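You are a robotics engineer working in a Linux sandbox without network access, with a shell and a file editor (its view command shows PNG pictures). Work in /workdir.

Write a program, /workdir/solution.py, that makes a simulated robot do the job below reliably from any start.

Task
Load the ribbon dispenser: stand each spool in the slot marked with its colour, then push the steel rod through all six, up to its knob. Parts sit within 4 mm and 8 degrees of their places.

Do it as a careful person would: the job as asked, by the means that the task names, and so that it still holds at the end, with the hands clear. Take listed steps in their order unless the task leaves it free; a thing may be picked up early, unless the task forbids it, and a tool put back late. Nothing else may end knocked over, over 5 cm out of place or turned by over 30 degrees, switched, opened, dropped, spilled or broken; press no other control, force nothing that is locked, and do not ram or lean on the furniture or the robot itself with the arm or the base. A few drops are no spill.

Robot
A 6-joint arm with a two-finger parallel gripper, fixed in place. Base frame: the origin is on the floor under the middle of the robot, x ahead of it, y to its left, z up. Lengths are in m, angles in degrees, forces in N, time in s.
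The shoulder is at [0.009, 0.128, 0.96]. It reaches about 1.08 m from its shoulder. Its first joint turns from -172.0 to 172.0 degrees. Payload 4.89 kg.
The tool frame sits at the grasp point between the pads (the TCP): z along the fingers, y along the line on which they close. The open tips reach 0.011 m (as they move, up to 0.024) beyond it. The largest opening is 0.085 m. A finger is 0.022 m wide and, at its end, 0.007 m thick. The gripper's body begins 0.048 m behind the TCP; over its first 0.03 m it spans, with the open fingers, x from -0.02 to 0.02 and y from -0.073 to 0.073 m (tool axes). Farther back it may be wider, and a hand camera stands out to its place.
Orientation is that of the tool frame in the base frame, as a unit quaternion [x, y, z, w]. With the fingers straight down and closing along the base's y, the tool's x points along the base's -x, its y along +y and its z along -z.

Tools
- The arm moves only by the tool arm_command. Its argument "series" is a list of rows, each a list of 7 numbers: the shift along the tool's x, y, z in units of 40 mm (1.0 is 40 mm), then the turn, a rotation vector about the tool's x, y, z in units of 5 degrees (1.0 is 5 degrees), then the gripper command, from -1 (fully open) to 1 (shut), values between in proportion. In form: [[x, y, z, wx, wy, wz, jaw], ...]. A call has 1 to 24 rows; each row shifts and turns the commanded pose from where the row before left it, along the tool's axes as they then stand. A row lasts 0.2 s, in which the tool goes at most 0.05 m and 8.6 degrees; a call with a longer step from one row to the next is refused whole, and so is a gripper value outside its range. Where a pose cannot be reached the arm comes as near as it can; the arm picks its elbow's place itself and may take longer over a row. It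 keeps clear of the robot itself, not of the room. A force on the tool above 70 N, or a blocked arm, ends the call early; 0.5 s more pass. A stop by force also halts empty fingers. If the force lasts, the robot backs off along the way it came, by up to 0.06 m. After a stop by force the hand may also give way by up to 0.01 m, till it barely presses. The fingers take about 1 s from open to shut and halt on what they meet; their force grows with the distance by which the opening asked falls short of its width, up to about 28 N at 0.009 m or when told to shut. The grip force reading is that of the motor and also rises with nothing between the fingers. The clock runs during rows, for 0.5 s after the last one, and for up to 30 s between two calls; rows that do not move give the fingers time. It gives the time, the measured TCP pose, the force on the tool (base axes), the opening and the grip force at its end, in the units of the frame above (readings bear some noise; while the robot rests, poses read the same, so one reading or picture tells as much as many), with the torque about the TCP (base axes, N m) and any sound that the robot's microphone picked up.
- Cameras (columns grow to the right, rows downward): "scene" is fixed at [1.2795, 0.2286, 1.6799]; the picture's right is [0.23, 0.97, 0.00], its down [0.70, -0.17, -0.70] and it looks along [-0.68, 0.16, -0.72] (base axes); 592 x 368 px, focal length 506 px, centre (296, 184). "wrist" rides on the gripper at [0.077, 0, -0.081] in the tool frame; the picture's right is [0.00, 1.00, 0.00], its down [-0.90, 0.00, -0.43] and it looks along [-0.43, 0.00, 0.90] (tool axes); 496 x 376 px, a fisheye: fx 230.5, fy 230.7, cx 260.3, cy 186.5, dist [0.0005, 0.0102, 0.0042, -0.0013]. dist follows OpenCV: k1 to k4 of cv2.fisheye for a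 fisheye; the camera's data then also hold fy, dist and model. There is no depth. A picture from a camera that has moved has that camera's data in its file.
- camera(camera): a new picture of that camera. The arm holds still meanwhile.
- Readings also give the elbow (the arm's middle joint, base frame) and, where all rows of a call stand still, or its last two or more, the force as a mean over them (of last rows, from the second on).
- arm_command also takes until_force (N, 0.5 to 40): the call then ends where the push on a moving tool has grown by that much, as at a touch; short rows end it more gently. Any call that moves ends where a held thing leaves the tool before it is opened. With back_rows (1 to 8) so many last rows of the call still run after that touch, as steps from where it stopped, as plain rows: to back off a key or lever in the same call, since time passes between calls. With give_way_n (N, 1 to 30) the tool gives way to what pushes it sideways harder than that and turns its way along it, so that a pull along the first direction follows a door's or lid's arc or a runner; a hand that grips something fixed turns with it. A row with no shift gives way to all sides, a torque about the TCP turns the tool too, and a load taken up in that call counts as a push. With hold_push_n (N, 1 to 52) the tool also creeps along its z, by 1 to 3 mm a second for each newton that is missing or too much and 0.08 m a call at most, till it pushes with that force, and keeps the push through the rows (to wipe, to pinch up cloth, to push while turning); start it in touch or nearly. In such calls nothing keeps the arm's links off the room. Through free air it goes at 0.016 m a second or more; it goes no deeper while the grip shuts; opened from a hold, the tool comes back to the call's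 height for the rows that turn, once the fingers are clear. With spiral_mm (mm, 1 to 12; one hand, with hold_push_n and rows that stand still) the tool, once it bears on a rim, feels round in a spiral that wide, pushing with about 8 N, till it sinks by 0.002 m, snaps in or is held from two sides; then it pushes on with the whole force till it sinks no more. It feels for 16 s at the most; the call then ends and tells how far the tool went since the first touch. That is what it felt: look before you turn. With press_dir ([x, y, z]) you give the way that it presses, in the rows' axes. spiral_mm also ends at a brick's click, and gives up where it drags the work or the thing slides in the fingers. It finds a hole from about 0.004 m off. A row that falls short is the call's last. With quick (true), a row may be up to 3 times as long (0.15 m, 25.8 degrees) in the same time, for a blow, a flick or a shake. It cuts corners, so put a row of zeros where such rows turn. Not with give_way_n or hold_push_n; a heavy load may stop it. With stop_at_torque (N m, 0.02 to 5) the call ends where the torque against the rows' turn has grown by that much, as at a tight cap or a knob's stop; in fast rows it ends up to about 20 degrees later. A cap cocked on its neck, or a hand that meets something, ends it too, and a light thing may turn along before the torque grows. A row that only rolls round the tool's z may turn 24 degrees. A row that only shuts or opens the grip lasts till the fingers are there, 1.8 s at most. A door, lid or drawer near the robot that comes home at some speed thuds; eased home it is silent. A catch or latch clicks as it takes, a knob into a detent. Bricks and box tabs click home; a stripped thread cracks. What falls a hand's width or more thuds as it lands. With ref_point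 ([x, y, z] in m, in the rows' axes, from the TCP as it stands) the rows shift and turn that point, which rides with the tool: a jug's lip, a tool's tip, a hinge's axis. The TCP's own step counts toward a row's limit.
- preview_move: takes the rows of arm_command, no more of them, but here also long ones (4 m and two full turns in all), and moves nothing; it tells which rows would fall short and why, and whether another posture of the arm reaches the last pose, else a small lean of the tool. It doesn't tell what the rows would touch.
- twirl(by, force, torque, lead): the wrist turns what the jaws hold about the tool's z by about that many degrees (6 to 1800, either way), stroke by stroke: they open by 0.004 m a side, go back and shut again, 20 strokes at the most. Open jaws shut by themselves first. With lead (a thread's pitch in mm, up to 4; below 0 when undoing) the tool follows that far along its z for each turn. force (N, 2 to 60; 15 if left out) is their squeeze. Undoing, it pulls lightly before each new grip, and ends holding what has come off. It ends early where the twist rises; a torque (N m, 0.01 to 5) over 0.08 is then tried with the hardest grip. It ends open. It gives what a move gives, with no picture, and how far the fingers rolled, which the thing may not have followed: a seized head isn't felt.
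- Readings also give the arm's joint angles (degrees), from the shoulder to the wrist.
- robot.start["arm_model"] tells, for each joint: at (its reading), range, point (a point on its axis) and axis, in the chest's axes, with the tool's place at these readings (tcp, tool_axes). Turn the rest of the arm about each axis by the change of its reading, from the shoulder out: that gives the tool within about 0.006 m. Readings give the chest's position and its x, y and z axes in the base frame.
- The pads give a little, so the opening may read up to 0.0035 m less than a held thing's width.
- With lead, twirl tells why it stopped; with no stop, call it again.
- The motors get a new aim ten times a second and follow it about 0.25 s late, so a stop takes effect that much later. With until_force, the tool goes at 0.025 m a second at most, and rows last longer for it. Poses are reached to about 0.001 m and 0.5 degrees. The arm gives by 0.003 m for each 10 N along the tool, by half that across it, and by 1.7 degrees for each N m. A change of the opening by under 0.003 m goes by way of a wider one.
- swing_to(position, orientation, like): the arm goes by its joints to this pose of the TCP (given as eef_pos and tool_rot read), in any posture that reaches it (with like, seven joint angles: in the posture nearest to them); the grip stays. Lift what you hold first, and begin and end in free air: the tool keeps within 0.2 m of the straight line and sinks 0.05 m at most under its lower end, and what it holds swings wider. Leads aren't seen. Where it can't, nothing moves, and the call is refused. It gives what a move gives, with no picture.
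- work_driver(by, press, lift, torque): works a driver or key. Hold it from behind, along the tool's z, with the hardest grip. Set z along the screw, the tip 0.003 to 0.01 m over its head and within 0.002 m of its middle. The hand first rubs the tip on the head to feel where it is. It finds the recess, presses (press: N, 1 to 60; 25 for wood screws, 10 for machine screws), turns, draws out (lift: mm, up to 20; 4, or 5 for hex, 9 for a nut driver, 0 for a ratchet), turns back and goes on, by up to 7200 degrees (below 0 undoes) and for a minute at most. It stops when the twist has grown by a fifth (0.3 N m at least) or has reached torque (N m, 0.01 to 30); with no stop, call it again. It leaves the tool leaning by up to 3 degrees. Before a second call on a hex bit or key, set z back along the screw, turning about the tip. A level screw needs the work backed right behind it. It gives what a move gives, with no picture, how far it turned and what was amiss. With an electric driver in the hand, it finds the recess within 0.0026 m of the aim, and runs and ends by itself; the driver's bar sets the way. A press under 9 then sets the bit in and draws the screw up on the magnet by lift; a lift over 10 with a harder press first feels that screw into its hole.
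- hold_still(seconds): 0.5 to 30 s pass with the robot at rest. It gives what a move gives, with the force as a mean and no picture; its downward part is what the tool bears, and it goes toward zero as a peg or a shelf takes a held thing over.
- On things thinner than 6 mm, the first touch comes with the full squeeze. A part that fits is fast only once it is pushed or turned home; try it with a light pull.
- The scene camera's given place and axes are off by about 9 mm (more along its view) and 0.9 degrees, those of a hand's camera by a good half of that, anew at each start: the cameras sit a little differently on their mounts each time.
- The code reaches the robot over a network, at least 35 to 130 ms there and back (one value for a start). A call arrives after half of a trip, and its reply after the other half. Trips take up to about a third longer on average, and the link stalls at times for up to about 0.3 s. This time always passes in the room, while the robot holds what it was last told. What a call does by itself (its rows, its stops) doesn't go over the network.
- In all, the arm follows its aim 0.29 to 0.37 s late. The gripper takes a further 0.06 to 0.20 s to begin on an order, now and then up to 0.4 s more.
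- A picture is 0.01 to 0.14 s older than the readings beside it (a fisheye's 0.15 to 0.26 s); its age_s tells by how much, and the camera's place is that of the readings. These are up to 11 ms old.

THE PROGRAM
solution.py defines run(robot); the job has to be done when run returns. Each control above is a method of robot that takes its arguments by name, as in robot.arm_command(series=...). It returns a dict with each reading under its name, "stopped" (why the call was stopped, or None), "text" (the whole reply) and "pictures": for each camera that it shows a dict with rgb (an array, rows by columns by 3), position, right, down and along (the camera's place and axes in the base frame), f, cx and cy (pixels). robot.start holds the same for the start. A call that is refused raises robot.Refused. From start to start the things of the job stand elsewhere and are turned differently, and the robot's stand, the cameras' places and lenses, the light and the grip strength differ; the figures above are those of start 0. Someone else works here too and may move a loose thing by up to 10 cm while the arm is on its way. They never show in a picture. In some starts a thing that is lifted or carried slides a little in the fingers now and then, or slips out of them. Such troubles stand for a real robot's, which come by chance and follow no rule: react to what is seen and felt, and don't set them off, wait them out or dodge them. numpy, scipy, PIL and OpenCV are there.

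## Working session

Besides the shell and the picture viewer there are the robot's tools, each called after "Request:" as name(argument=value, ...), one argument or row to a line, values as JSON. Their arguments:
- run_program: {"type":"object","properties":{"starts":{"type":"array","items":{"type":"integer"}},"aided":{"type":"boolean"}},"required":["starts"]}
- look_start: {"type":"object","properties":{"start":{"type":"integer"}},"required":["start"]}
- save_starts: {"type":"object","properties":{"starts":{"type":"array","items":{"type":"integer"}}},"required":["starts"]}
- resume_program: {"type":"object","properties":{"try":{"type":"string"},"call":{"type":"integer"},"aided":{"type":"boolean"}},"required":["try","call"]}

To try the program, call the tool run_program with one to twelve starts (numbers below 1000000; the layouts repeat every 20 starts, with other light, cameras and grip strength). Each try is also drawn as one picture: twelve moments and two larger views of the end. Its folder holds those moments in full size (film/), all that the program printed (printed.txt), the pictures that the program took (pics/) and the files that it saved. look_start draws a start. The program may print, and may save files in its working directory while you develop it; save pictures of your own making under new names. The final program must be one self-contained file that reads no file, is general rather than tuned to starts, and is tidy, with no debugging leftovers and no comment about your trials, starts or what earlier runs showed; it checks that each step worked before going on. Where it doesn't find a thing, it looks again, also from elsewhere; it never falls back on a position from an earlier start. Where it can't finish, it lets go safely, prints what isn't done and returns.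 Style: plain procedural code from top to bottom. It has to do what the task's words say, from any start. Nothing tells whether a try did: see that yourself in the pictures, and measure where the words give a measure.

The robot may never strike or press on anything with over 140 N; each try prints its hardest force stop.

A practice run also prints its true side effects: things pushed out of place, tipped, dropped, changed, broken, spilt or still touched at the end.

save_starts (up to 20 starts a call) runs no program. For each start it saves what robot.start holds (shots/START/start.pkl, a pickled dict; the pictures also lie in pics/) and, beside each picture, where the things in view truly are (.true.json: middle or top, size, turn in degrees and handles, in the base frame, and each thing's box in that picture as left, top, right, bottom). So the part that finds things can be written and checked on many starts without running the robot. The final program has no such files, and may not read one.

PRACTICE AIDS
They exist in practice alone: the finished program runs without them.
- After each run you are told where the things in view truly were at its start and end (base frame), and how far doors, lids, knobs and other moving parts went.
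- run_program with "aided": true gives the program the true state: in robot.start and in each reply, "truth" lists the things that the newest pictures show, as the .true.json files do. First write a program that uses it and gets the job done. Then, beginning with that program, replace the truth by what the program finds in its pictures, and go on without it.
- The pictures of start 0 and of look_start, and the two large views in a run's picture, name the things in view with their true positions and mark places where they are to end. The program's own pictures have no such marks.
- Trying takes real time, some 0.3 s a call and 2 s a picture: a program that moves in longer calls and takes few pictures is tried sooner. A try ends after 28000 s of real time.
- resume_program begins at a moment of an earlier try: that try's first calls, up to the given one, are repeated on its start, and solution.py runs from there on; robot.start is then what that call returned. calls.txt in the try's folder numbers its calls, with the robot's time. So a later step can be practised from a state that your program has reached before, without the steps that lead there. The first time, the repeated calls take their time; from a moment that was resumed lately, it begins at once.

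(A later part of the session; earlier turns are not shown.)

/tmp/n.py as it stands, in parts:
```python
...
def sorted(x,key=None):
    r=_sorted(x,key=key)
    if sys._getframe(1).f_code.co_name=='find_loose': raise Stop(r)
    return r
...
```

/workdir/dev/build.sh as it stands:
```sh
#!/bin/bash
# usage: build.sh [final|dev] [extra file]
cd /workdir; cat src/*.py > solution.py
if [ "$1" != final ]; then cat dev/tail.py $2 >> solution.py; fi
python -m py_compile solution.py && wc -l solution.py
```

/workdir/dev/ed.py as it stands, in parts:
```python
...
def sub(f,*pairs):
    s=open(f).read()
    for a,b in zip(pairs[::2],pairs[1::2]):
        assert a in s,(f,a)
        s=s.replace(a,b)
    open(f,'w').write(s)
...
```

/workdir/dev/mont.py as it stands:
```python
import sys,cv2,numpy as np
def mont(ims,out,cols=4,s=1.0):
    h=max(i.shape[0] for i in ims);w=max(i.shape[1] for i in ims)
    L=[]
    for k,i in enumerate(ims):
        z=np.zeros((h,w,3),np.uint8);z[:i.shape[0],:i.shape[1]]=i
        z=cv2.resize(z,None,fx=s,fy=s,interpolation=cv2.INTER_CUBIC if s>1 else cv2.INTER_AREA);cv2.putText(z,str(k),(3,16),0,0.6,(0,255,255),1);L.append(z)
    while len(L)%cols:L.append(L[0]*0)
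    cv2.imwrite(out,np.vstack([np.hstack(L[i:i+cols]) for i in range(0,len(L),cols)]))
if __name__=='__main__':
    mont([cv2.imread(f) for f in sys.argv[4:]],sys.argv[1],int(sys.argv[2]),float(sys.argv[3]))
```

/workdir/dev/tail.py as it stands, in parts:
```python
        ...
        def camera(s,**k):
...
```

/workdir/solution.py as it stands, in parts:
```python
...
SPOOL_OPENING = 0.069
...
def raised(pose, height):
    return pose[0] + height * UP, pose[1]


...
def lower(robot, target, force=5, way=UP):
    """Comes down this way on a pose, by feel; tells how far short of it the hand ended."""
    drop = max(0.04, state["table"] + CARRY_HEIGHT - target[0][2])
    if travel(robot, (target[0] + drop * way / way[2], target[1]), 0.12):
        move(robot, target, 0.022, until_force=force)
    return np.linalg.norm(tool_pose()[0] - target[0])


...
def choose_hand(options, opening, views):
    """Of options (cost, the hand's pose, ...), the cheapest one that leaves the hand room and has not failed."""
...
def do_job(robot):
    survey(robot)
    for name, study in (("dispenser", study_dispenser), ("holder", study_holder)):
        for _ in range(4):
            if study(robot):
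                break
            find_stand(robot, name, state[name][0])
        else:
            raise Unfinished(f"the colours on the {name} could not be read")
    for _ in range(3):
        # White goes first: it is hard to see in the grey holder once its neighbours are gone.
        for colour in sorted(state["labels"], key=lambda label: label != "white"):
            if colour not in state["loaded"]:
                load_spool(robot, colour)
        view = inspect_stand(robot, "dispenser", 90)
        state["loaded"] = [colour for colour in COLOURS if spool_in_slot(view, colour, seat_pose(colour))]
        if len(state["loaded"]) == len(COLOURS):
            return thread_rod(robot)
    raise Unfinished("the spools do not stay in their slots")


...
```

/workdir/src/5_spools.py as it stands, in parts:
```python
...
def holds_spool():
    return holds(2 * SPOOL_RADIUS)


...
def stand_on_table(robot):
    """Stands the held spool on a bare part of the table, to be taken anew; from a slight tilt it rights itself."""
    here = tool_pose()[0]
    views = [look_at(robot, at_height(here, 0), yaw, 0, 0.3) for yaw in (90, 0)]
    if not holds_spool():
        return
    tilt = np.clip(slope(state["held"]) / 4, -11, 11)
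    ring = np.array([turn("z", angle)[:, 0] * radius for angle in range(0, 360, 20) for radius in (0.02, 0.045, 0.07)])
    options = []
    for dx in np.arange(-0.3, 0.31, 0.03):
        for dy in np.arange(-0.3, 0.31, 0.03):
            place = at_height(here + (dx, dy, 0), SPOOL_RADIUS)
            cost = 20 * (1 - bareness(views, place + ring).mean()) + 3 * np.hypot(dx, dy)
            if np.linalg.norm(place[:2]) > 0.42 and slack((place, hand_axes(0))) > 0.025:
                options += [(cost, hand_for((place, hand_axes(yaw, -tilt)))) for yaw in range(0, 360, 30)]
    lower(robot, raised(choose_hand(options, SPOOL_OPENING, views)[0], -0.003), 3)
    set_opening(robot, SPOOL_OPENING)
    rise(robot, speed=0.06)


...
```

View /workdir/runs/041_start409/film.png

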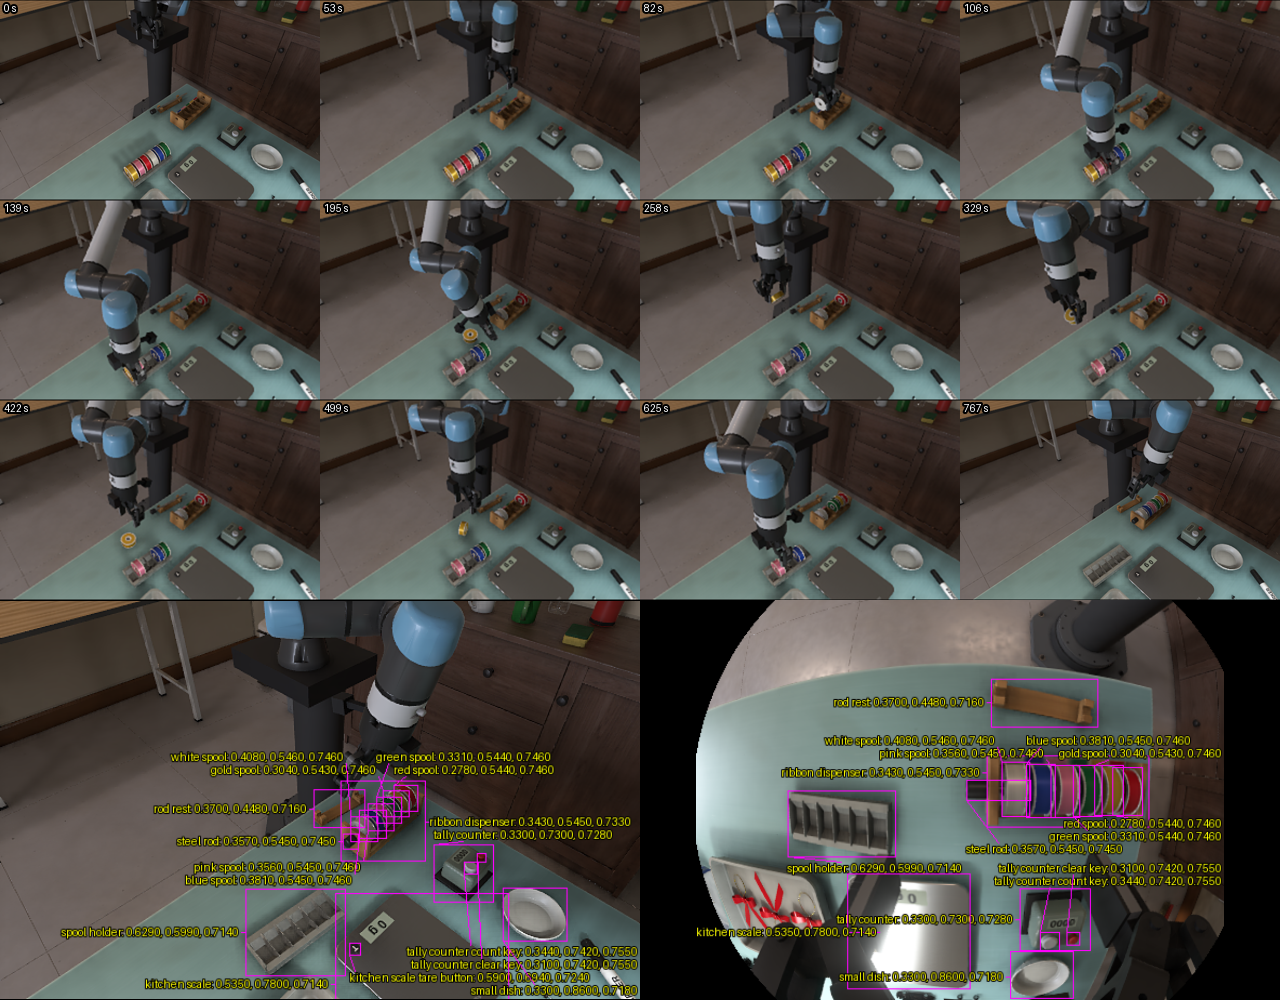

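```bash
cd /workdir; ls runs/041_start409/pics/*wrist.png | sed 's/.*\///; s/_wrist.png//' | tr '\n' ' '; echo; ls runs/041_start403/pics/*wrist.png | sed 's/.*\///; s/_wrist.png//' | tr '\n' ' '; echo;  ls runs/041_start404/pics/*wrist.png | sed 's/.*\///; s/_wrist.png//' | tr '\n' ' '
cat > dev/sheet.py <<'E'
import sys,glob,cv2,numpy as np,os
d,a,b=sys.argv[1],int(sys.argv[2]),int(sys.argv[3]); cols=int(sys.argv[4]) if len(sys.argv)>4 else 5
fs=[f for f in sorted(glob.glob(f'runs/{d}/pics/*_wrist.png')) if a<=int(os.path.basename(f)[:3])<=b]
w=1600//cols;h=w*376//496;ims=[]
for f in fs:
    im=cv2.resize(cv2.imread(f),(w,h),interpolation=cv2.INTER_AREA);cv2.putText(im,os.path.basename(f)[:3],(2,14),0,.5,(0,255,255),1);ims.append(im)
while len(ims)%cols: ims.append(0*ims[0])
cv2.imwrite('/tmp/sheet.png',np.vstack([np.hstack(ims[i:i+cols]) for i in range(0,len(ims),cols)]))
E
python dev/sheet.py 041_start409 50 165 5
```

```text
000 002 005 007 010 012 015 017 020 023 025 034 040 043 051 057 060 069 072 074 085 088 090 103 105 112 115 117 124 127 138 141 143 150 152 155 162 164 175 177 180 188 190 192 199 204 207 213 218 221 227 232 235 241 246 248 251 253 259 275 
000 002 005 007 010 012 015 017 020 023 025 034 040 043 051 057 060 068 074 076 084 090 092 100 106 108 115 121 123 126 128 135 152 164 
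000 003 006 008 011 013 016 018 021 024 026 035 041 044 052 058 061 069 075 077 085 091 093 101 107 109 116 122 124 127 129 136 153 
```

View /tmp/sheet.png

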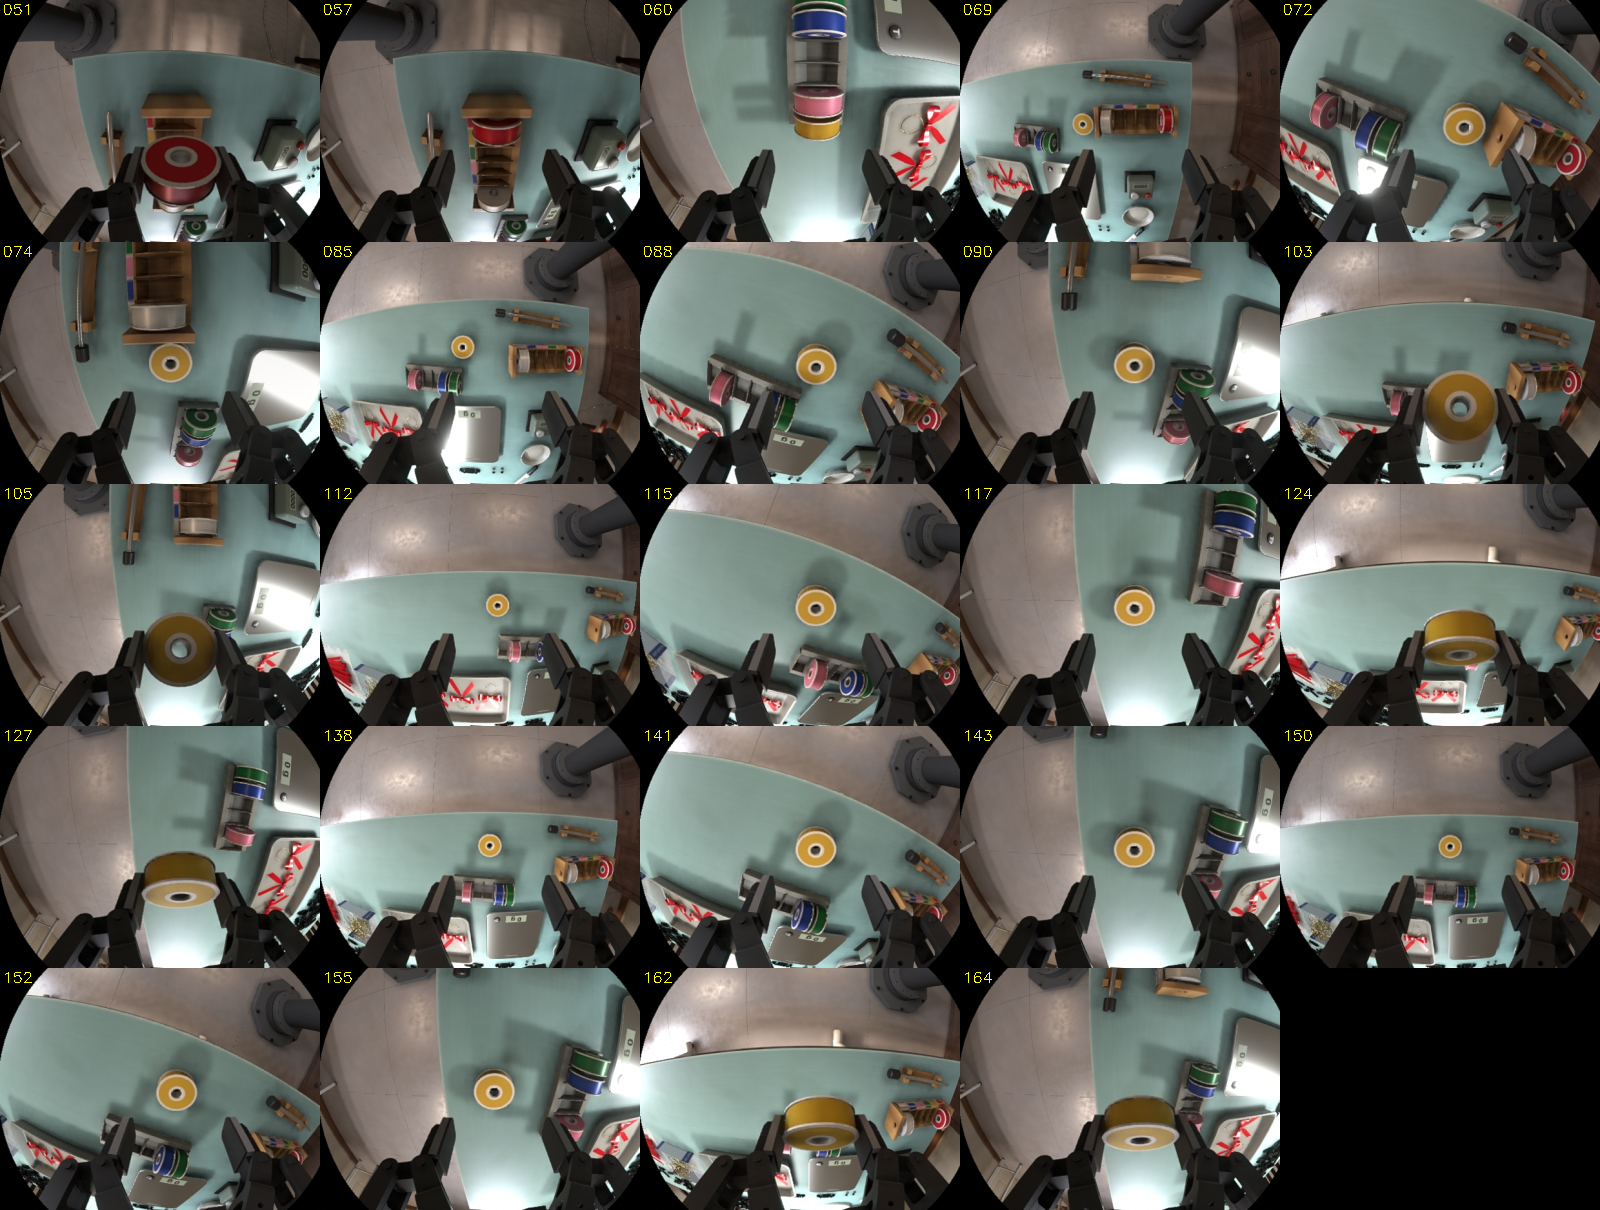

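```bash
cd /workdir; awk '{printf "%s:%s%s ", $1, $2, ($4=="camera"?"C":"")}' runs/041_start409/calls.txt | cut -d' ' -f45-150; echo; cat dev/multi.py; echo; ls runs/041_start409/film; cat runs/041_start409/pics/103_wrist.json
```

```text
45:131.5 46:131.5C 47:134.6 48:139.4 49:141.4 50:144.5 51:148.5 52:152.8 53:152.9C 54:163.8 55:163.8C 56:168.7 57:168.7C 58:183.6 59:184.9 60:190.5 61:192.4 62:194.7 63:197.1 64:200.0 65:203.9 66:204.0C 67:214.4 68:214.5C 69:219.3 70:219.3C 71:230.3 72:232.9 73:236.0 74:241.5 75:243.5 76:246.8 77:250.2 78:255.1 79:257.5 80:257.6C 81:261.8 82:261.9C 83:266.7 84:268.9 85:270.7 86:273.0 87:277.5 88:277.6C 89:292.4 90:292.4C 91:297.3 92:297.4C 93:310.1 94:315.5 95:317.4 96:320.8 97:325.1 98:325.2C 99:329.4 100:329.5C 101:333.6 102:338.9 103:342.2 104:346.6 105:348.6 106:351.7 107:355.0 108:358.3 109:361.1 110:361.1C 111:373.3 112:373.4C 113:378.2 114:378.3C 115:391.6 116:397.0 117:398.9 118:401.8 119:406.3 120:406.4C 121:417.4 122:417.5C 123:422.3 124:422.4C 125:434.3 126:439.9 127:442.0 128:445.4 129:450.5 130:450.6C 131:454.8 132:454.8C 133:458.1 134:463.3 135:466.6 136:471.2 137:472.4 138:475.5 139:478.8 140:481.5 141:484.3 142:484.3C 143:494.1 144:494.2C 145:499.0 146:499.1C 147:514.2 148:518.9 149:521.1 150:524.5

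# usage: multi.py out body run:pic ... -> one dev build that restores whichever state matches the resumed hand pose
import sys,pickle,base64,re
S=[]
for a in sys.argv[3:]:
    r,i=a.split(':');i=int(i);d='/workdir/runs/'+r
    L=pickle.load(open(d+'/log.pkl','rb'));cams=[l for l in open(d+'/calls.txt') if 'camera' in l]
    print(r,'resume at call',int(re.match(r'\s*(\d+)',cams[i]).group(1))-1, L[i][2]);S.append((L[i][0]['eef_pos'],L[i][3]))
open(sys.argv[1],'w').write(f'''
import base64 as _b64
def _run(robot):
    global find_in_rest
    S=_pk.loads(_b64.b64decode({base64.b64encode(pickle.dumps(S))!r}))
    state.clear();state.update(min(S,key=lambda s:np.linalg.norm(np.subtract(s[0],robot.start["eef_pos"])))[1]);state["reading"]=robot.start;state["failed grips"]=[]
    try: {sys.argv[2]}
    except Unfinished as e: print("GAVE UP",e)
    let_go(robot)
''')

00_0s.png
01_53s.png
02_82s.png
03_106s.png
04_139s.png
05_195s.png
06_258s.png
07_329s.png
08_422s.png
09_499s.png
10_625s.png
11_767s.png
{"position": [0.5507, 0.3858, 0.9765], "right": [-1.0, 0.002, -0.0014], "down": [0.0013, 0.9014, 0.4329], "along": [0.002, 0.4329, -0.9014], "f": 230.5, "cx": 260.3, "cy": 186.5, "fy": 230.7, "dist": [0.0005, 0.0102, 0.0042, -0.0013], "model": "fisheye", "age_s": 0.242}
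```

```bash
cd /workdir; cat > dev/probe.py <<'E'
import numpy as np
from scipy.spatial.transform import Rotation
def run(robot):
    np.set_printoptions(precision=1,suppress=True,linewidth=200)
    s=robot.start; R=Rotation.from_quat(s['tool_rot']).as_matrix(); p=np.array(s['eef_pos'])
    print('tcp',p*1000,'z',R[:,2]*100,'x',R[:,0]*100,'gap',s['finger_gap'],s['grip_force'],s['ft_force'],s.get('stopped'))
    for c in ('wrist','scene'):
        r=robot.camera(camera=c)
        for t in r.get('truth',[]):
            if t['name']=='gold spool': print(c,t['centre'],t['yaw'],t['tilt'],R.T@(np.array(t['centre'])-p)*1000)
E
cp dev/probe.py solution.py
```

```text
(no output)
```

Request:
resume_program(
  try="041_start409",
  call=61,
  aided=true,
)

```text
start 409: the program ran to its end; ended at 193 s after 2 calls; force stops 0; side effects: none; picture: runs/042_start409/film.png
truly, at the start (base frame, m): ribbon dispenser middle [0.345, 0.545, 0.733], turned 1.0 degrees; red spool middle [0.642, 0.598, 0.736], turned -94.0 degrees; gold spool middle [0.693, 0.594, 0.736], turned -94.0 degrees; green spool middle [0.564, 0.604, 0.736], turned -94.0 degrees; pink spool middle [0.668, 0.596, 0.736], turned -94.0 degrees; blue spool middle [0.59, 0.602, 0.736], turned -94.0 degrees; white spool middle [0.616, 0.6, 0.736], turned -94.0 degrees; steel rod middle [0.371, 0.449, 0.725], turned -97.0 degrees; rod rest middle [0.37, 0.448, 0.716], turned -7.0 degrees; spool holder middle [0.629, 0.599, 0.714], turned -4.0 degrees
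truly, at the end (base frame, m): ribbon dispenser middle [0.345, 0.545, 0.733], turned 1.0 degrees; red spool middle [0.279, 0.544, 0.746], turned -89.0 degrees; gold spool middle [0.545, 0.518, 0.715], turned 164.0 degrees; green spool middle [0.564, 0.604, 0.736], turned -94.0 degrees; pink spool middle [0.668, 0.597, 0.736], turned -94.0 degrees; blue spool middle [0.59, 0.602, 0.736], turned -94.0 degrees; white spool middle [0.409, 0.546, 0.746], turned -89.0 degrees; steel rod middle [0.371, 0.449, 0.725], turned -97.0 degrees; rod rest middle [0.37, 0.448, 0.716], turned -7.0 degrees; spool holder middle [0.629, 0.599, 0.714], turned -4.0 degrees; kitchen scale tare button middle [0.59, 0.694, 0.724], slid to -0.0 (shut 0.0, open 0.002); tally counter middle [0.33, 0.73, 0.728], turned 180.0 degrees; tally counter count key middle [0.344, 0.742, 0.755], slid to -0.0 (shut 0.0, open 0.005); kitchen scale middle [0.535, 0.78, 0.714], turned 0.0 degrees; tally counter clear key middle [0.31, 0.742, 0.755], slid to -0.0 (shut 0.0, open 0.005); small dish middle [0.33, 0.86, 0.718], turned 180.0 degrees
truly, parts that move: kitchen scale tare button slides from 0 (shut) to 2 (open) mm: -0 at the start, -0 to -0 on the way, -0 at the end; tally counter count key slides from 0 (shut) to 5 (open) mm: -0 at the start, -0 to -0 on the way, -0 at the end; tally counter clear key slides from 0 (shut) to 5 (open) mm: -0 at the start, -0 to -0 on the way, -0 at the end
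tcp [479.  555.6 731.1] z [-38.4  16.7 -90.8] x [ 83.3 -36.  -41.9] gap 0.0001 19.2 [-0.5, -1.1, 6.5] None
wrist [0.545, 0.518, 0.715] 164.0 180 [ 75.3   8.3 -17.1]
scene [0.545, 0.518, 0.715] 164.0 180 [ 75.3   8.3 -17.1]
```

Request:
resume_program(
  try="041_start409",
  call=60,
  aided=true,
)

```text
start 409: the program ran to its end; ended at 191 s after 2 calls; force stops 0; side effects: none; picture: runs/043_start409/film.png
truly, at the start (base frame, m): ribbon dispenser middle [0.345, 0.545, 0.733], turned 1.0 degrees; red spool middle [0.642, 0.598, 0.736], turned -94.0 degrees; gold spool middle [0.693, 0.594, 0.736], turned -94.0 degrees; green spool middle [0.564, 0.604, 0.736], turned -94.0 degrees; pink spool middle [0.668, 0.596, 0.736], turned -94.0 degrees; blue spool middle [0.59, 0.602, 0.736], turned -94.0 degrees; white spool middle [0.616, 0.6, 0.736], turned -94.0 degrees; steel rod middle [0.371, 0.449, 0.725], turned -97.0 degrees; rod rest middle [0.37, 0.448, 0.716], turned -7.0 degrees; spool holder middle [0.629, 0.599, 0.714], turned -4.0 degrees
truly, at the end (base frame, m): ribbon dispenser middle [0.345, 0.545, 0.733], turned 1.0 degrees; red spool middle [0.279, 0.544, 0.746], turned -89.0 degrees; gold spool middle [0.545, 0.518, 0.715], turned 164.0 degrees; green spool middle [0.564, 0.604, 0.736], turned -94.0 degrees; pink spool middle [0.668, 0.597, 0.736], turned -94.0 degrees; blue spool middle [0.59, 0.602, 0.736], turned -94.0 degrees; white spool middle [0.409, 0.546, 0.746], turned -89.0 degrees; steel rod middle [0.371, 0.449, 0.725], turned -97.0 degrees; rod rest middle [0.37, 0.448, 0.716], turned -7.0 degrees; spool holder middle [0.629, 0.599, 0.714], turned -4.0 degrees; kitchen scale tare button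 middle [0.59, 0.694, 0.724], slid to -0.0 (shut 0.0, open 0.002); tally counter middle [0.33, 0.73, 0.728], turned 180.0 degrees; tally counter count key middle [0.344, 0.742, 0.755], slid to -0.0 (shut 0.0, open 0.005); kitchen scale middle [0.535, 0.78, 0.714], turned 0.0 degrees; tally counter clear key middle [0.31, 0.742, 0.755], slid to -0.0 (shut 0.0, open 0.005); small dish middle [0.33, 0.86, 0.718], turned 180.0 degrees
truly, parts that move: kitchen scale tare button slides from 0 (shut) to 2 (open) mm: -0 at the start, -0 to -0 on the way, -0 at the end; tally counter count key slides from 0 (shut) to 5 (open) mm: -0 at the start, -0 to -0 on the way, -0 at the end; tally counter clear key slides from 0 (shut) to 5 (open) mm: -0 at the start, -0 to -0 on the way, -0 at the end
tcp [478.3 556.  729.1] z [-38.4  16.7 -90.8] x [ 83.3 -36.  -41.9] gap 0.0689 0.0 [-0.5, 0.1, -0.8] None
wrist [0.545, 0.518, 0.715] 164.0 180 [ 75.2   8.4 -19.2]
scene [0.545, 0.518, 0.715] 164.0 180 [ 75.2   8.4 -19.2]
```

Request:
resume_program(
  try="041_start409",
  call=84,
  aided=true,
)

```text
start 409: the program ran to its end; ended at 272 s after 2 calls; force stops 0; side effects: rib gold is still touched; picture: runs/044_start409/film.png
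truly, at the start (base frame, m): ribbon dispenser middle [0.345, 0.545, 0.733], turned 1.0 degrees; red spool middle [0.642, 0.598, 0.736], turned -94.0 degrees; gold spool middle [0.693, 0.594, 0.736], turned -94.0 degrees; green spool middle [0.564, 0.604, 0.736], turned -94.0 degrees; pink spool middle [0.668, 0.596, 0.736], turned -94.0 degrees; blue spool middle [0.59, 0.602, 0.736], turned -94.0 degrees; white spool middle [0.616, 0.6, 0.736], turned -94.0 degrees; steel rod middle [0.371, 0.449, 0.725], turned -97.0 degrees; rod rest middle [0.37, 0.448, 0.716], turned -7.0 degrees; spool holder middle [0.629, 0.599, 0.714], turned -4.0 degrees
truly, at the end (base frame, m): ribbon dispenser middle [0.345, 0.545, 0.733], turned 1.0 degrees; red spool middle [0.279, 0.544, 0.746], turned -89.0 degrees; gold spool middle [0.732, 0.485, 0.733], turned -123.0 degrees; green spool middle [0.564, 0.604, 0.736], turned -94.0 degrees; pink spool middle [0.668, 0.597, 0.736], turned -94.0 degrees; blue spool middle [0.59, 0.602, 0.736], turned -94.0 degrees; white spool middle [0.409, 0.546, 0.746], turned -89.0 degrees; steel rod middle [0.371, 0.449, 0.725], turned -97.0 degrees; spool holder middle [0.629, 0.599, 0.714], turned -4.0 degrees; kitchen scale tare button middle [0.59, 0.694, 0.724], slid to -0.0 (shut 0.0, open 0.002); bow tray middle [0.82, 0.795, 0.722], turned -178.0 degrees; kitchen scale middle [0.535, 0.78, 0.714], turned 0.0 degrees; rod rest middle [0.37, 0.448, 0.716], turned -7.0 degrees
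truly, parts that move: kitchen scale tare button slides from 0 (shut) to 2 (open) mm: -0 at the start, -0 to -0 on the way, -0 at the end; tally counter count key slides from 0 (shut) to 5 (open) mm: -0 at the start, -0 to -0 on the way, -0 at the end; tally counter clear key slides from 0 (shut) to 5 (open) mm: -0 at the start, -0 to -0 on the way, -0 at the end
tcp [722.2 484.7 742.9] z [ 47.3   0.4 -88.1] x [-88.1  -0.1 -47.3] gap 0.054 23.8 [-0.1, 0.2, -0.2] stopped in row 20: the force on the tool changed by as much as was asked; the commanded pose now lies on the row's line, as far along as the tool got
wrist [0.732, 0.485, 0.733] -123.0 99 [-3.9  0.2 13.4]
scene [0.732, 0.485, 0.733] -123.0 99 [-3.9  0.2 13.4]
```

Request:
resume_program(
  try="041_start409",
  call=104,
  aided=true,
)

```text
start 409: the program ran to its end; ended at 347 s after 2 calls; force stops 0; side effects: rib gold is still touched; picture: runs/045_start409/film.png
truly, at the start (base frame, m): ribbon dispenser middle [0.345, 0.545, 0.733], turned 1.0 degrees; red spool middle [0.642, 0.598, 0.736], turned -94.0 degrees; gold spool middle [0.693, 0.594, 0.736], turned -94.0 degrees; green spool middle [0.564, 0.604, 0.736], turned -94.0 degrees; pink spool middle [0.668, 0.596, 0.736], turned -94.0 degrees; blue spool middle [0.59, 0.602, 0.736], turned -94.0 degrees; white spool middle [0.616, 0.6, 0.736], turned -94.0 degrees; steel rod middle [0.371, 0.449, 0.725], turned -97.0 degrees; rod rest middle [0.37, 0.448, 0.716], turned -7.0 degrees; spool holder middle [0.629, 0.599, 0.714], turned -4.0 degrees
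truly, at the end (base frame, m): ribbon dispenser middle [0.345, 0.545, 0.733], turned 1.0 degrees; red spool middle [0.279, 0.544, 0.746], turned -89.0 degrees; gold spool middle [0.6, 0.493, 0.719], turned -27.0 degrees; green spool middle [0.564, 0.604, 0.736], turned -94.0 degrees; pink spool middle [0.668, 0.597, 0.736], turned -94.0 degrees; blue spool middle [0.59, 0.602, 0.736], turned -94.0 degrees; white spool middle [0.409, 0.546, 0.746], turned -89.0 degrees; spool holder middle [0.629, 0.599, 0.714], turned -4.0 degrees; kitchen scale tare button middle [0.59, 0.694, 0.724], slid to -0.0 (shut 0.0, open 0.002); kitchen scale middle [0.535, 0.78, 0.714], turned 0.0 degrees; tied ribbon middle [0.819, 0.782, 0.714], its own corners [[0.827, 0.803, 0.716], [0.814, 0.79, 0.712], [0.783, 0.719, 0.709], [0.827, 0.803, 0.713]], 100% lying open; tally counter count key middle [0.344, 0.742, 0.755], slid to -0.0 (shut 0.0, open 0.005); tally counter middle [0.33, 0.73, 0.728], turned 180.0 degrees; bow tray middle [0.82, 0.795, 0.722], turned -178.0 degrees; tally counter clear key middle [0.31, 0.742, 0.755], slid to -0.0 (shut 0.0, open 0.005); gold elastic cord middle [0.919, 0.753, 0.71]
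truly, parts that move: kitchen scale tare button slides from 0 (shut) to 2 (open) mm: -0 at the start, -0 to -0 on the way, -0 at the end; tally counter count key slides from 0 (shut) to 5 (open) mm: -0 at the start, -0 to -0 on the way, -0 at the end; tally counter clear key slides from 0 (shut) to 5 (open) mm: -0 at the start, -0 to -0 on the way, -0 at the end
tcp [605.9 489.6 739.4] z [ 70.4 -39.7 -58.9] x [ 50.9 -29.7  80.8] gap 0.0532 23.3 [-0.5, 0.1, -1.0] stopped in row 20: the force on the tool changed by as much as was asked; the commanded pose now lies on the row's line, as far along as the tool got
wrist [0.6, 0.493, 0.719] -27.0 174 [-20.5   0.1   6.5]
scene [0.6, 0.493, 0.719] -27.0 174 [-20.5   0.1   6.5]
```

Request:
resume_program(
  try="041_start409",
  call=116,
  aided=true,
)

```text
start 409: the program ran to its end; ended at 396 s after 2 calls; force stops 0; side effects: rib gold is still touched; picture: runs/046_start409/film.png
truly, at the start (base frame, m): ribbon dispenser middle [0.345, 0.545, 0.733], turned 1.0 degrees; red spool middle [0.642, 0.598, 0.736], turned -94.0 degrees; gold spool middle [0.693, 0.594, 0.736], turned -94.0 degrees; green spool middle [0.564, 0.604, 0.736], turned -94.0 degrees; pink spool middle [0.668, 0.596, 0.736], turned -94.0 degrees; blue spool middle [0.59, 0.602, 0.736], turned -94.0 degrees; white spool middle [0.616, 0.6, 0.736], turned -94.0 degrees; steel rod middle [0.371, 0.449, 0.725], turned -97.0 degrees; rod rest middle [0.37, 0.448, 0.716], turned -7.0 degrees; spool holder middle [0.629, 0.599, 0.714], turned -4.0 degrees
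truly, at the end (base frame, m): ribbon dispenser middle [0.345, 0.545, 0.733], turned 1.0 degrees; red spool middle [0.279, 0.544, 0.746], turned -89.0 degrees; gold spool middle [0.6, 0.495, 0.715], turned -30.0 degrees; green spool middle [0.564, 0.604, 0.736], turned -94.0 degrees; pink spool middle [0.668, 0.597, 0.736], turned -94.0 degrees; blue spool middle [0.59, 0.602, 0.736], turned -94.0 degrees; white spool middle [0.409, 0.546, 0.746], turned -89.0 degrees; steel rod middle [0.371, 0.449, 0.725], turned -97.0 degrees; spool holder middle [0.629, 0.599, 0.714], turned -4.0 degrees; kitchen scale tare button middle [0.59, 0.694, 0.724], slid to -0.0 (shut 0.0, open 0.002); rod rest middle [0.37, 0.448, 0.716], turned -7.0 degrees; kitchen scale middle [0.535, 0.78, 0.714], turned 0.0 degrees; tied ribbon middle [0.819, 0.782, 0.714], its own corners [[0.827, 0.803, 0.716], [0.814, 0.79, 0.712], [0.783, 0.719, 0.709], [0.827, 0.803, 0.713]], 100% lying open; tally counter count key middle [0.344, 0.742, 0.755], slid to -0.0 (shut 0.0, open 0.005); tally counter middle [0.33, 0.73, 0.728], turned 180.0 degrees; bow tray middle [0.82, 0.795, 0.722], turned -178.0 degrees
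truly, parts that move: kitchen scale tare button slides from 0 (shut) to 2 (open) mm: -0 at the start, -0 to -0 on the way, -0 at the end; tally counter count key slides from 0 (shut) to 5 (open) mm: -0 at the start, -0 to -0 on the way, -0 at the end; tally counter clear key slides from 0 (shut) to 5 (open) mm: -0 at the start, -0 to -0 on the way, -0 at the end
tcp [608.4 482.5 744.2] z [ 42.2   0.7 -90.7] x [-90.7  -1.1 -42.2] gap 0.07 0.4 [-0.7, -0.2, 0.5] stopped in row 18: the force on the tool changed by as much as was asked; the commanded pose now lies on the row's line, as far along as the tool got
wrist [0.6, 0.495, 0.715] -30.0 179 [19.8 12.6 23. ]
scene [0.6, 0.495, 0.715] -30.0 179 [19.8 12.6 23. ]
```

Request:
resume_program(
  try="041_start409",
  call=85,
  aided=true,
)

```text
start 409: the program ran to its end; ended at 273 s after 2 calls; force stops 0; side effects: none; picture: runs/047_start409/film.png
truly, at the start (base frame, m): ribbon dispenser middle [0.345, 0.545, 0.733], turned 1.0 degrees; red spool middle [0.642, 0.598, 0.736], turned -94.0 degrees; gold spool middle [0.693, 0.594, 0.736], turned -94.0 degrees; green spool middle [0.564, 0.604, 0.736], turned -94.0 degrees; pink spool middle [0.668, 0.596, 0.736], turned -94.0 degrees; blue spool middle [0.59, 0.602, 0.736], turned -94.0 degrees; white spool middle [0.616, 0.6, 0.736], turned -94.0 degrees; steel rod middle [0.371, 0.449, 0.725], turned -97.0 degrees; rod rest middle [0.37, 0.448, 0.716], turned -7.0 degrees; spool holder middle [0.629, 0.599, 0.714], turned -4.0 degrees
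truly, at the end (base frame, m): ribbon dispenser middle [0.345, 0.545, 0.733], turned 1.0 degrees; red spool middle [0.279, 0.544, 0.746], turned -89.0 degrees; gold spool middle [0.728, 0.48, 0.732], turned -90.0 degrees; green spool middle [0.564, 0.604, 0.736], turned -94.0 degrees; pink spool middle [0.668, 0.597, 0.736], turned -94.0 degrees; blue spool middle [0.59, 0.602, 0.736], turned -94.0 degrees; white spool middle [0.409, 0.546, 0.746], turned -89.0 degrees; steel rod middle [0.371, 0.449, 0.725], turned -97.0 degrees; spool holder middle [0.629, 0.599, 0.714], turned -4.0 degrees; kitchen scale tare button middle [0.59, 0.694, 0.724], slid to -0.0 (shut 0.0, open 0.002); bow tray middle [0.82, 0.795, 0.722], turned -178.0 degrees; kitchen scale middle [0.535, 0.78, 0.714], turned 0.0 degrees; rod rest middle [0.37, 0.448, 0.716], turned -7.0 degrees
truly, parts that move: kitchen scale tare button slides from 0 (shut) to 2 (open) mm: -0 at the start, -0 to -0 on the way, -0 at the end
tcp [722.1 484.7 742.9] z [ 47.3   0.4 -88.1] x [-88.1  -0.1 -47.3] gap 0.0689 0.0 [-0.5, 0.1, -0.8] None
wrist [0.728, 0.48, 0.732] -90.0 90 [-0.  -4.8 12.4]
scene [0.728, 0.48, 0.732] -90.0 90 [-0.  -4.8 12.4]
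```

```bash
cd /workdir; cat dev/lib.py; cat dev/drops.py; cat dev/ed.py; cat runs/041_start409/pics/000_wrist.json
```

```text
import sys,pickle,glob,time; sys.path.insert(0,'/workdir/dev')
from mont import mont
for _f in sorted(glob.glob('/workdir/src/*.py')): exec(compile(open(_f).read(),_f,'exec'))
np.set_printoptions(precision=2,suppress=True,linewidth=220)
state['mount']=np.zeros(6);state['table']=.705
def load(d):
    out=[]
    for a,b,t,*st in pickle.load(open(d+'/log.pkl','rb')):
        if 'wrist' not in b['pictures']:continue
        v=make_view(b['pictures']['wrist'],a);v['tag']=t;v['T']={x['name']:x for x in b.get('truth',[])};v['r']=a;v['st']=st[0] if st else None;out.append(v)
    return out
def draw(v,solids,others=(),s=2,crop=None):
    im=cv2.resize((255*np.clip(v['rgb']/255,0,1)**.75).astype(np.uint8)[...,::-1],None,fx=s,fy=s,interpolation=cv2.INTER_CUBIC)
    if solids:
        P=borders(v,solids,others,(.4,),3)[0]
        for q in project(v,P): cv2.circle(im,tuple(np.round((q+.5)*s-.5).astype(int)),0 if s<2 else 1,(255,0,255),-1)
    if crop: im=im[int(crop[1]*s):int(crop[3]*s),int(crop[0]*s):int(crop[2]*s)]
    return im
def true_disp(v):
    d=v['T']['ribbon dispenser'];return np.array(d['centre'])-UP*.028,turn('z',d['yaw'])
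def mk(e):
    a,b,t,st=e;v=make_view(b['pictures']['wrist'],a);v['tag']=t;v['T']={x['name']:x for x in b.get('truth',[])};v['r']=a;v['st']=st;return v
def raw(r): return pickle.load(open(f'/workdir/runs/{r}/log.pkl','rb'))
def truth_at(L,i):
    T={}
    for e in L[:i+1]:T.update({x['name']:x for x in e[1].get('truth',[])})
    return T

_D={}
def _hook(robot,c,k,P):
    if 'rng' not in _D:
        _D['rng']=np.random.default_rng(int(robot.start['pictures']['scene']['rgb'].sum())%100000);_D['n']={'s':0,'r':0}
    rng=_D['rng']
    kind='s' if holds_spool() else 'r' if holds_rod() else None
    S=k['series']
    if not kind or len(k)>1 or len(S)<6: return None
    if 'rise' in c or _D['n'][kind]>=(2 if kind=='s' else 1) or (_D['n'][kind] and rng.random()>0.3): return None
    _D['n'][kind]+=1
    i=int(rng.integers(2,len(S)-2));jaw=1-2*(state['reading']['finger_gap']+0.007)/0.085
    P('FAKE DROP STOP',kind,c,i,len(S))
    robot.arm_command(series=S[:i]+[r[:6]+[jaw] for r in S[i:i+2]])
    r=robot.arm_command(series=[[0]*6+[1]])
    r=dict(r);r['stopped']='stopped in row 1: the held thing left the tool';return r
import re
def sub(f,*pairs):
    s=open(f).read()
    for a,b in zip(pairs[::2],pairs[1::2]):
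        assert a in s,(f,a)
        s=s.replace(a,b)
    open(f,'w').write(s)
def func(f,name,new):
    s=open(f).read();a=s.index('def '+name+'(');m=re.search(r'\n(def |# ----)',s[a:]);b=a+m.start()+1 if m else len(s)
    open(f,'w').write(s[:a]+(new.strip('\n')+'\n\n\n' if new else '')+s[b:])
H,VI,M,F,S,R,J=['/workdir/src/'+n for n in('1_head.py','2_vision.py','3_motion.py','4_find.py','5_spools.py','6_rod.py','7_run.py')]
{"position": [0.3103, 0.342, 1.0588], "right": [-0.0005, 1.0, 0.0004], "down": [0.9026, 0.0004, 0.4305], "along": [0.4305, 0.0006, -0.9026], "f": 230.5, "cx": 260.3, "cy": 186.5, "fy": 230.7, "dist": [0.0005, 0.0102, 0.0042, -0.0013], "model": "fisheye", "age_s": 0.238}
```

Request:
resume_program(
  try="041_start409",
  call=86,
  aided=true,
)

```text
start 409: the program ran to its end; ended at 275 s after 2 calls; force stops 0; side effects: none; picture: runs/048_start409/film.png
truly, at the start (base frame, m): ribbon dispenser middle [0.345, 0.545, 0.733], turned 1.0 degrees; red spool middle [0.642, 0.598, 0.736], turned -94.0 degrees; gold spool middle [0.693, 0.594, 0.736], turned -94.0 degrees; green spool middle [0.564, 0.604, 0.736], turned -94.0 degrees; pink spool middle [0.668, 0.596, 0.736], turned -94.0 degrees; blue spool middle [0.59, 0.602, 0.736], turned -94.0 degrees; white spool middle [0.616, 0.6, 0.736], turned -94.0 degrees; steel rod middle [0.371, 0.449, 0.725], turned -97.0 degrees; rod rest middle [0.37, 0.448, 0.716], turned -7.0 degrees; spool holder middle [0.629, 0.599, 0.714], turned -4.0 degrees
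truly, at the end (base frame, m): ribbon dispenser middle [0.345, 0.545, 0.733], turned 1.0 degrees; red spool middle [0.279, 0.544, 0.746], turned -89.0 degrees; gold spool middle [0.728, 0.48, 0.732], turned -90.0 degrees; green spool middle [0.564, 0.604, 0.736], turned -94.0 degrees; pink spool middle [0.668, 0.597, 0.736], turned -94.0 degrees; blue spool middle [0.59, 0.602, 0.736], turned -94.0 degrees; white spool middle [0.409, 0.546, 0.746], turned -89.0 degrees; steel rod middle [0.371, 0.449, 0.725], turned -97.0 degrees; spool holder middle [0.629, 0.599, 0.714], turned -4.0 degrees; kitchen scale tare button middle [0.59, 0.694, 0.724], slid to -0.0 (shut 0.0, open 0.002); tied ribbon middle [0.819, 0.782, 0.714], its own corners [[0.827, 0.803, 0.716], [0.814, 0.79, 0.712], [0.783, 0.719, 0.709], [0.827, 0.803, 0.713]], 100% lying open; tied ribbon middle [0.729, 0.8, 0.713], its own corners [[0.721, 0.78, 0.716], [0.734, 0.793, 0.712], [0.773, 0.864, 0.709], [0.721, 0.78, 0.713]], 100% lying open; bow tray middle [0.82, 0.795, 0.722], turned -178.0 degrees; ribbon bow middle [0.82, 0.799, 0.713], turned -4.0 degrees; kitchen scale middle [0.535, 0.78, 0.714], turned 0.0 degrees; rod rest middle [0.37, 0.448, 0.716], turned -7.0 degrees
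truly, parts that move: kitchen scale tare button slides from 0 (shut) to 2 (open) mm: -0 at the start, -0 to -0 on the way, -0 at the end
tcp [721.9 484.7 769.8] z [ 47.3   0.4 -88.1] x [-88.1  -0.1 -47.3] gap 0.0689 0.0 [-0.5, 0.1, -0.8] None
wrist [0.728, 0.48, 0.732] -90.0 90 [12.5 -4.8 36.2]
scene [0.728, 0.48, 0.732] -90.0 90 [12.5 -4.8 36.2]
```

```bash
cd /workdir; python - <<'E'
exec(open('dev/ed.py').read())
sub(S,'''    lower(robot, raised(choose_hand(options, SPOOL_OPENING, views)[0], -0.003), 3)
''','''    for _ in range(4):
        hand = choose_hand(options, SPOOL_OPENING, views)[0]
        if lower(robot, raised(hand, -0.003), 3) < 0.01 or not holds_spool():
            break
        options = [(cost + 10 * (np.linalg.norm(other[0] - hand[0]) < 0.05), other) for cost, other in options]
''')
E
grep -n -A28 '^def stand_on_table' src/5_spools.py; dev/build.sh final; awk 'length>120' solution.py | wc -l; cp solution.py dev/final_v3.py
```

```text
96:def stand_on_table(robot):
97-    """Stands the held spool on a bare part of the table, to be taken anew; from a slight tilt it rights itself."""
98-    here = tool_pose()[0]
99-    views = [look_at(robot, at_height(here, 0), yaw, 0, 0.3) for yaw in (90, 0)]
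100-    if not holds_spool():
101-        return
102-    tilt = np.clip(slope(state["held"]) / 4, -11, 11)
103-    ring = np.array([turn("z", angle)[:, 0] * radius for angle in range(0, 360, 20) for radius in (0.02, 0.045, 0.07)])
104-    options = []
105-    for dx in np.arange(-0.3, 0.31, 0.03):
106-        for dy in np.arange(-0.3, 0.31, 0.03):
107-            place = at_height(here + (dx, dy, 0), SPOOL_RADIUS)
108-            cost = 20 * (1 - bareness(views, place + ring).mean()) + 3 * np.hypot(dx, dy)
109-            if np.linalg.norm(place[:2]) > 0.42 and slack((place, hand_axes(0))) > 0.025:
110-                options += [(cost, hand_for((place, hand_axes(yaw, -tilt)))) for yaw in range(0, 360, 30)]
111-    for _ in range(4):
112-        hand = choose_hand(options, SPOOL_OPENING, views)[0]
113-        if lower(robot, raised(hand, -0.003), 3) < 0.01 or not holds_spool():
114-            break
115-        options = [(cost + 10 * (np.linalg.norm(other[0] - hand[0]) < 0.05), other) for cost, other in options]
116-    set_opening(robot, SPOOL_OPENING)
117-    rise(robot, speed=0.06)
118-
119-
120-def empty_places():
121-    """The poses of spools in the empty slots of the holder and of the dispenser."""
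122-    return ([compose(state["holder"], holder_place(x)) for x in map(slot_x, range(6))
123-             if x not in state["stock"].values()]
124-            + [seat_pose(colour) for colour in COLOURS if colour not in state["loaded"]])
1367 solution.py
0
```

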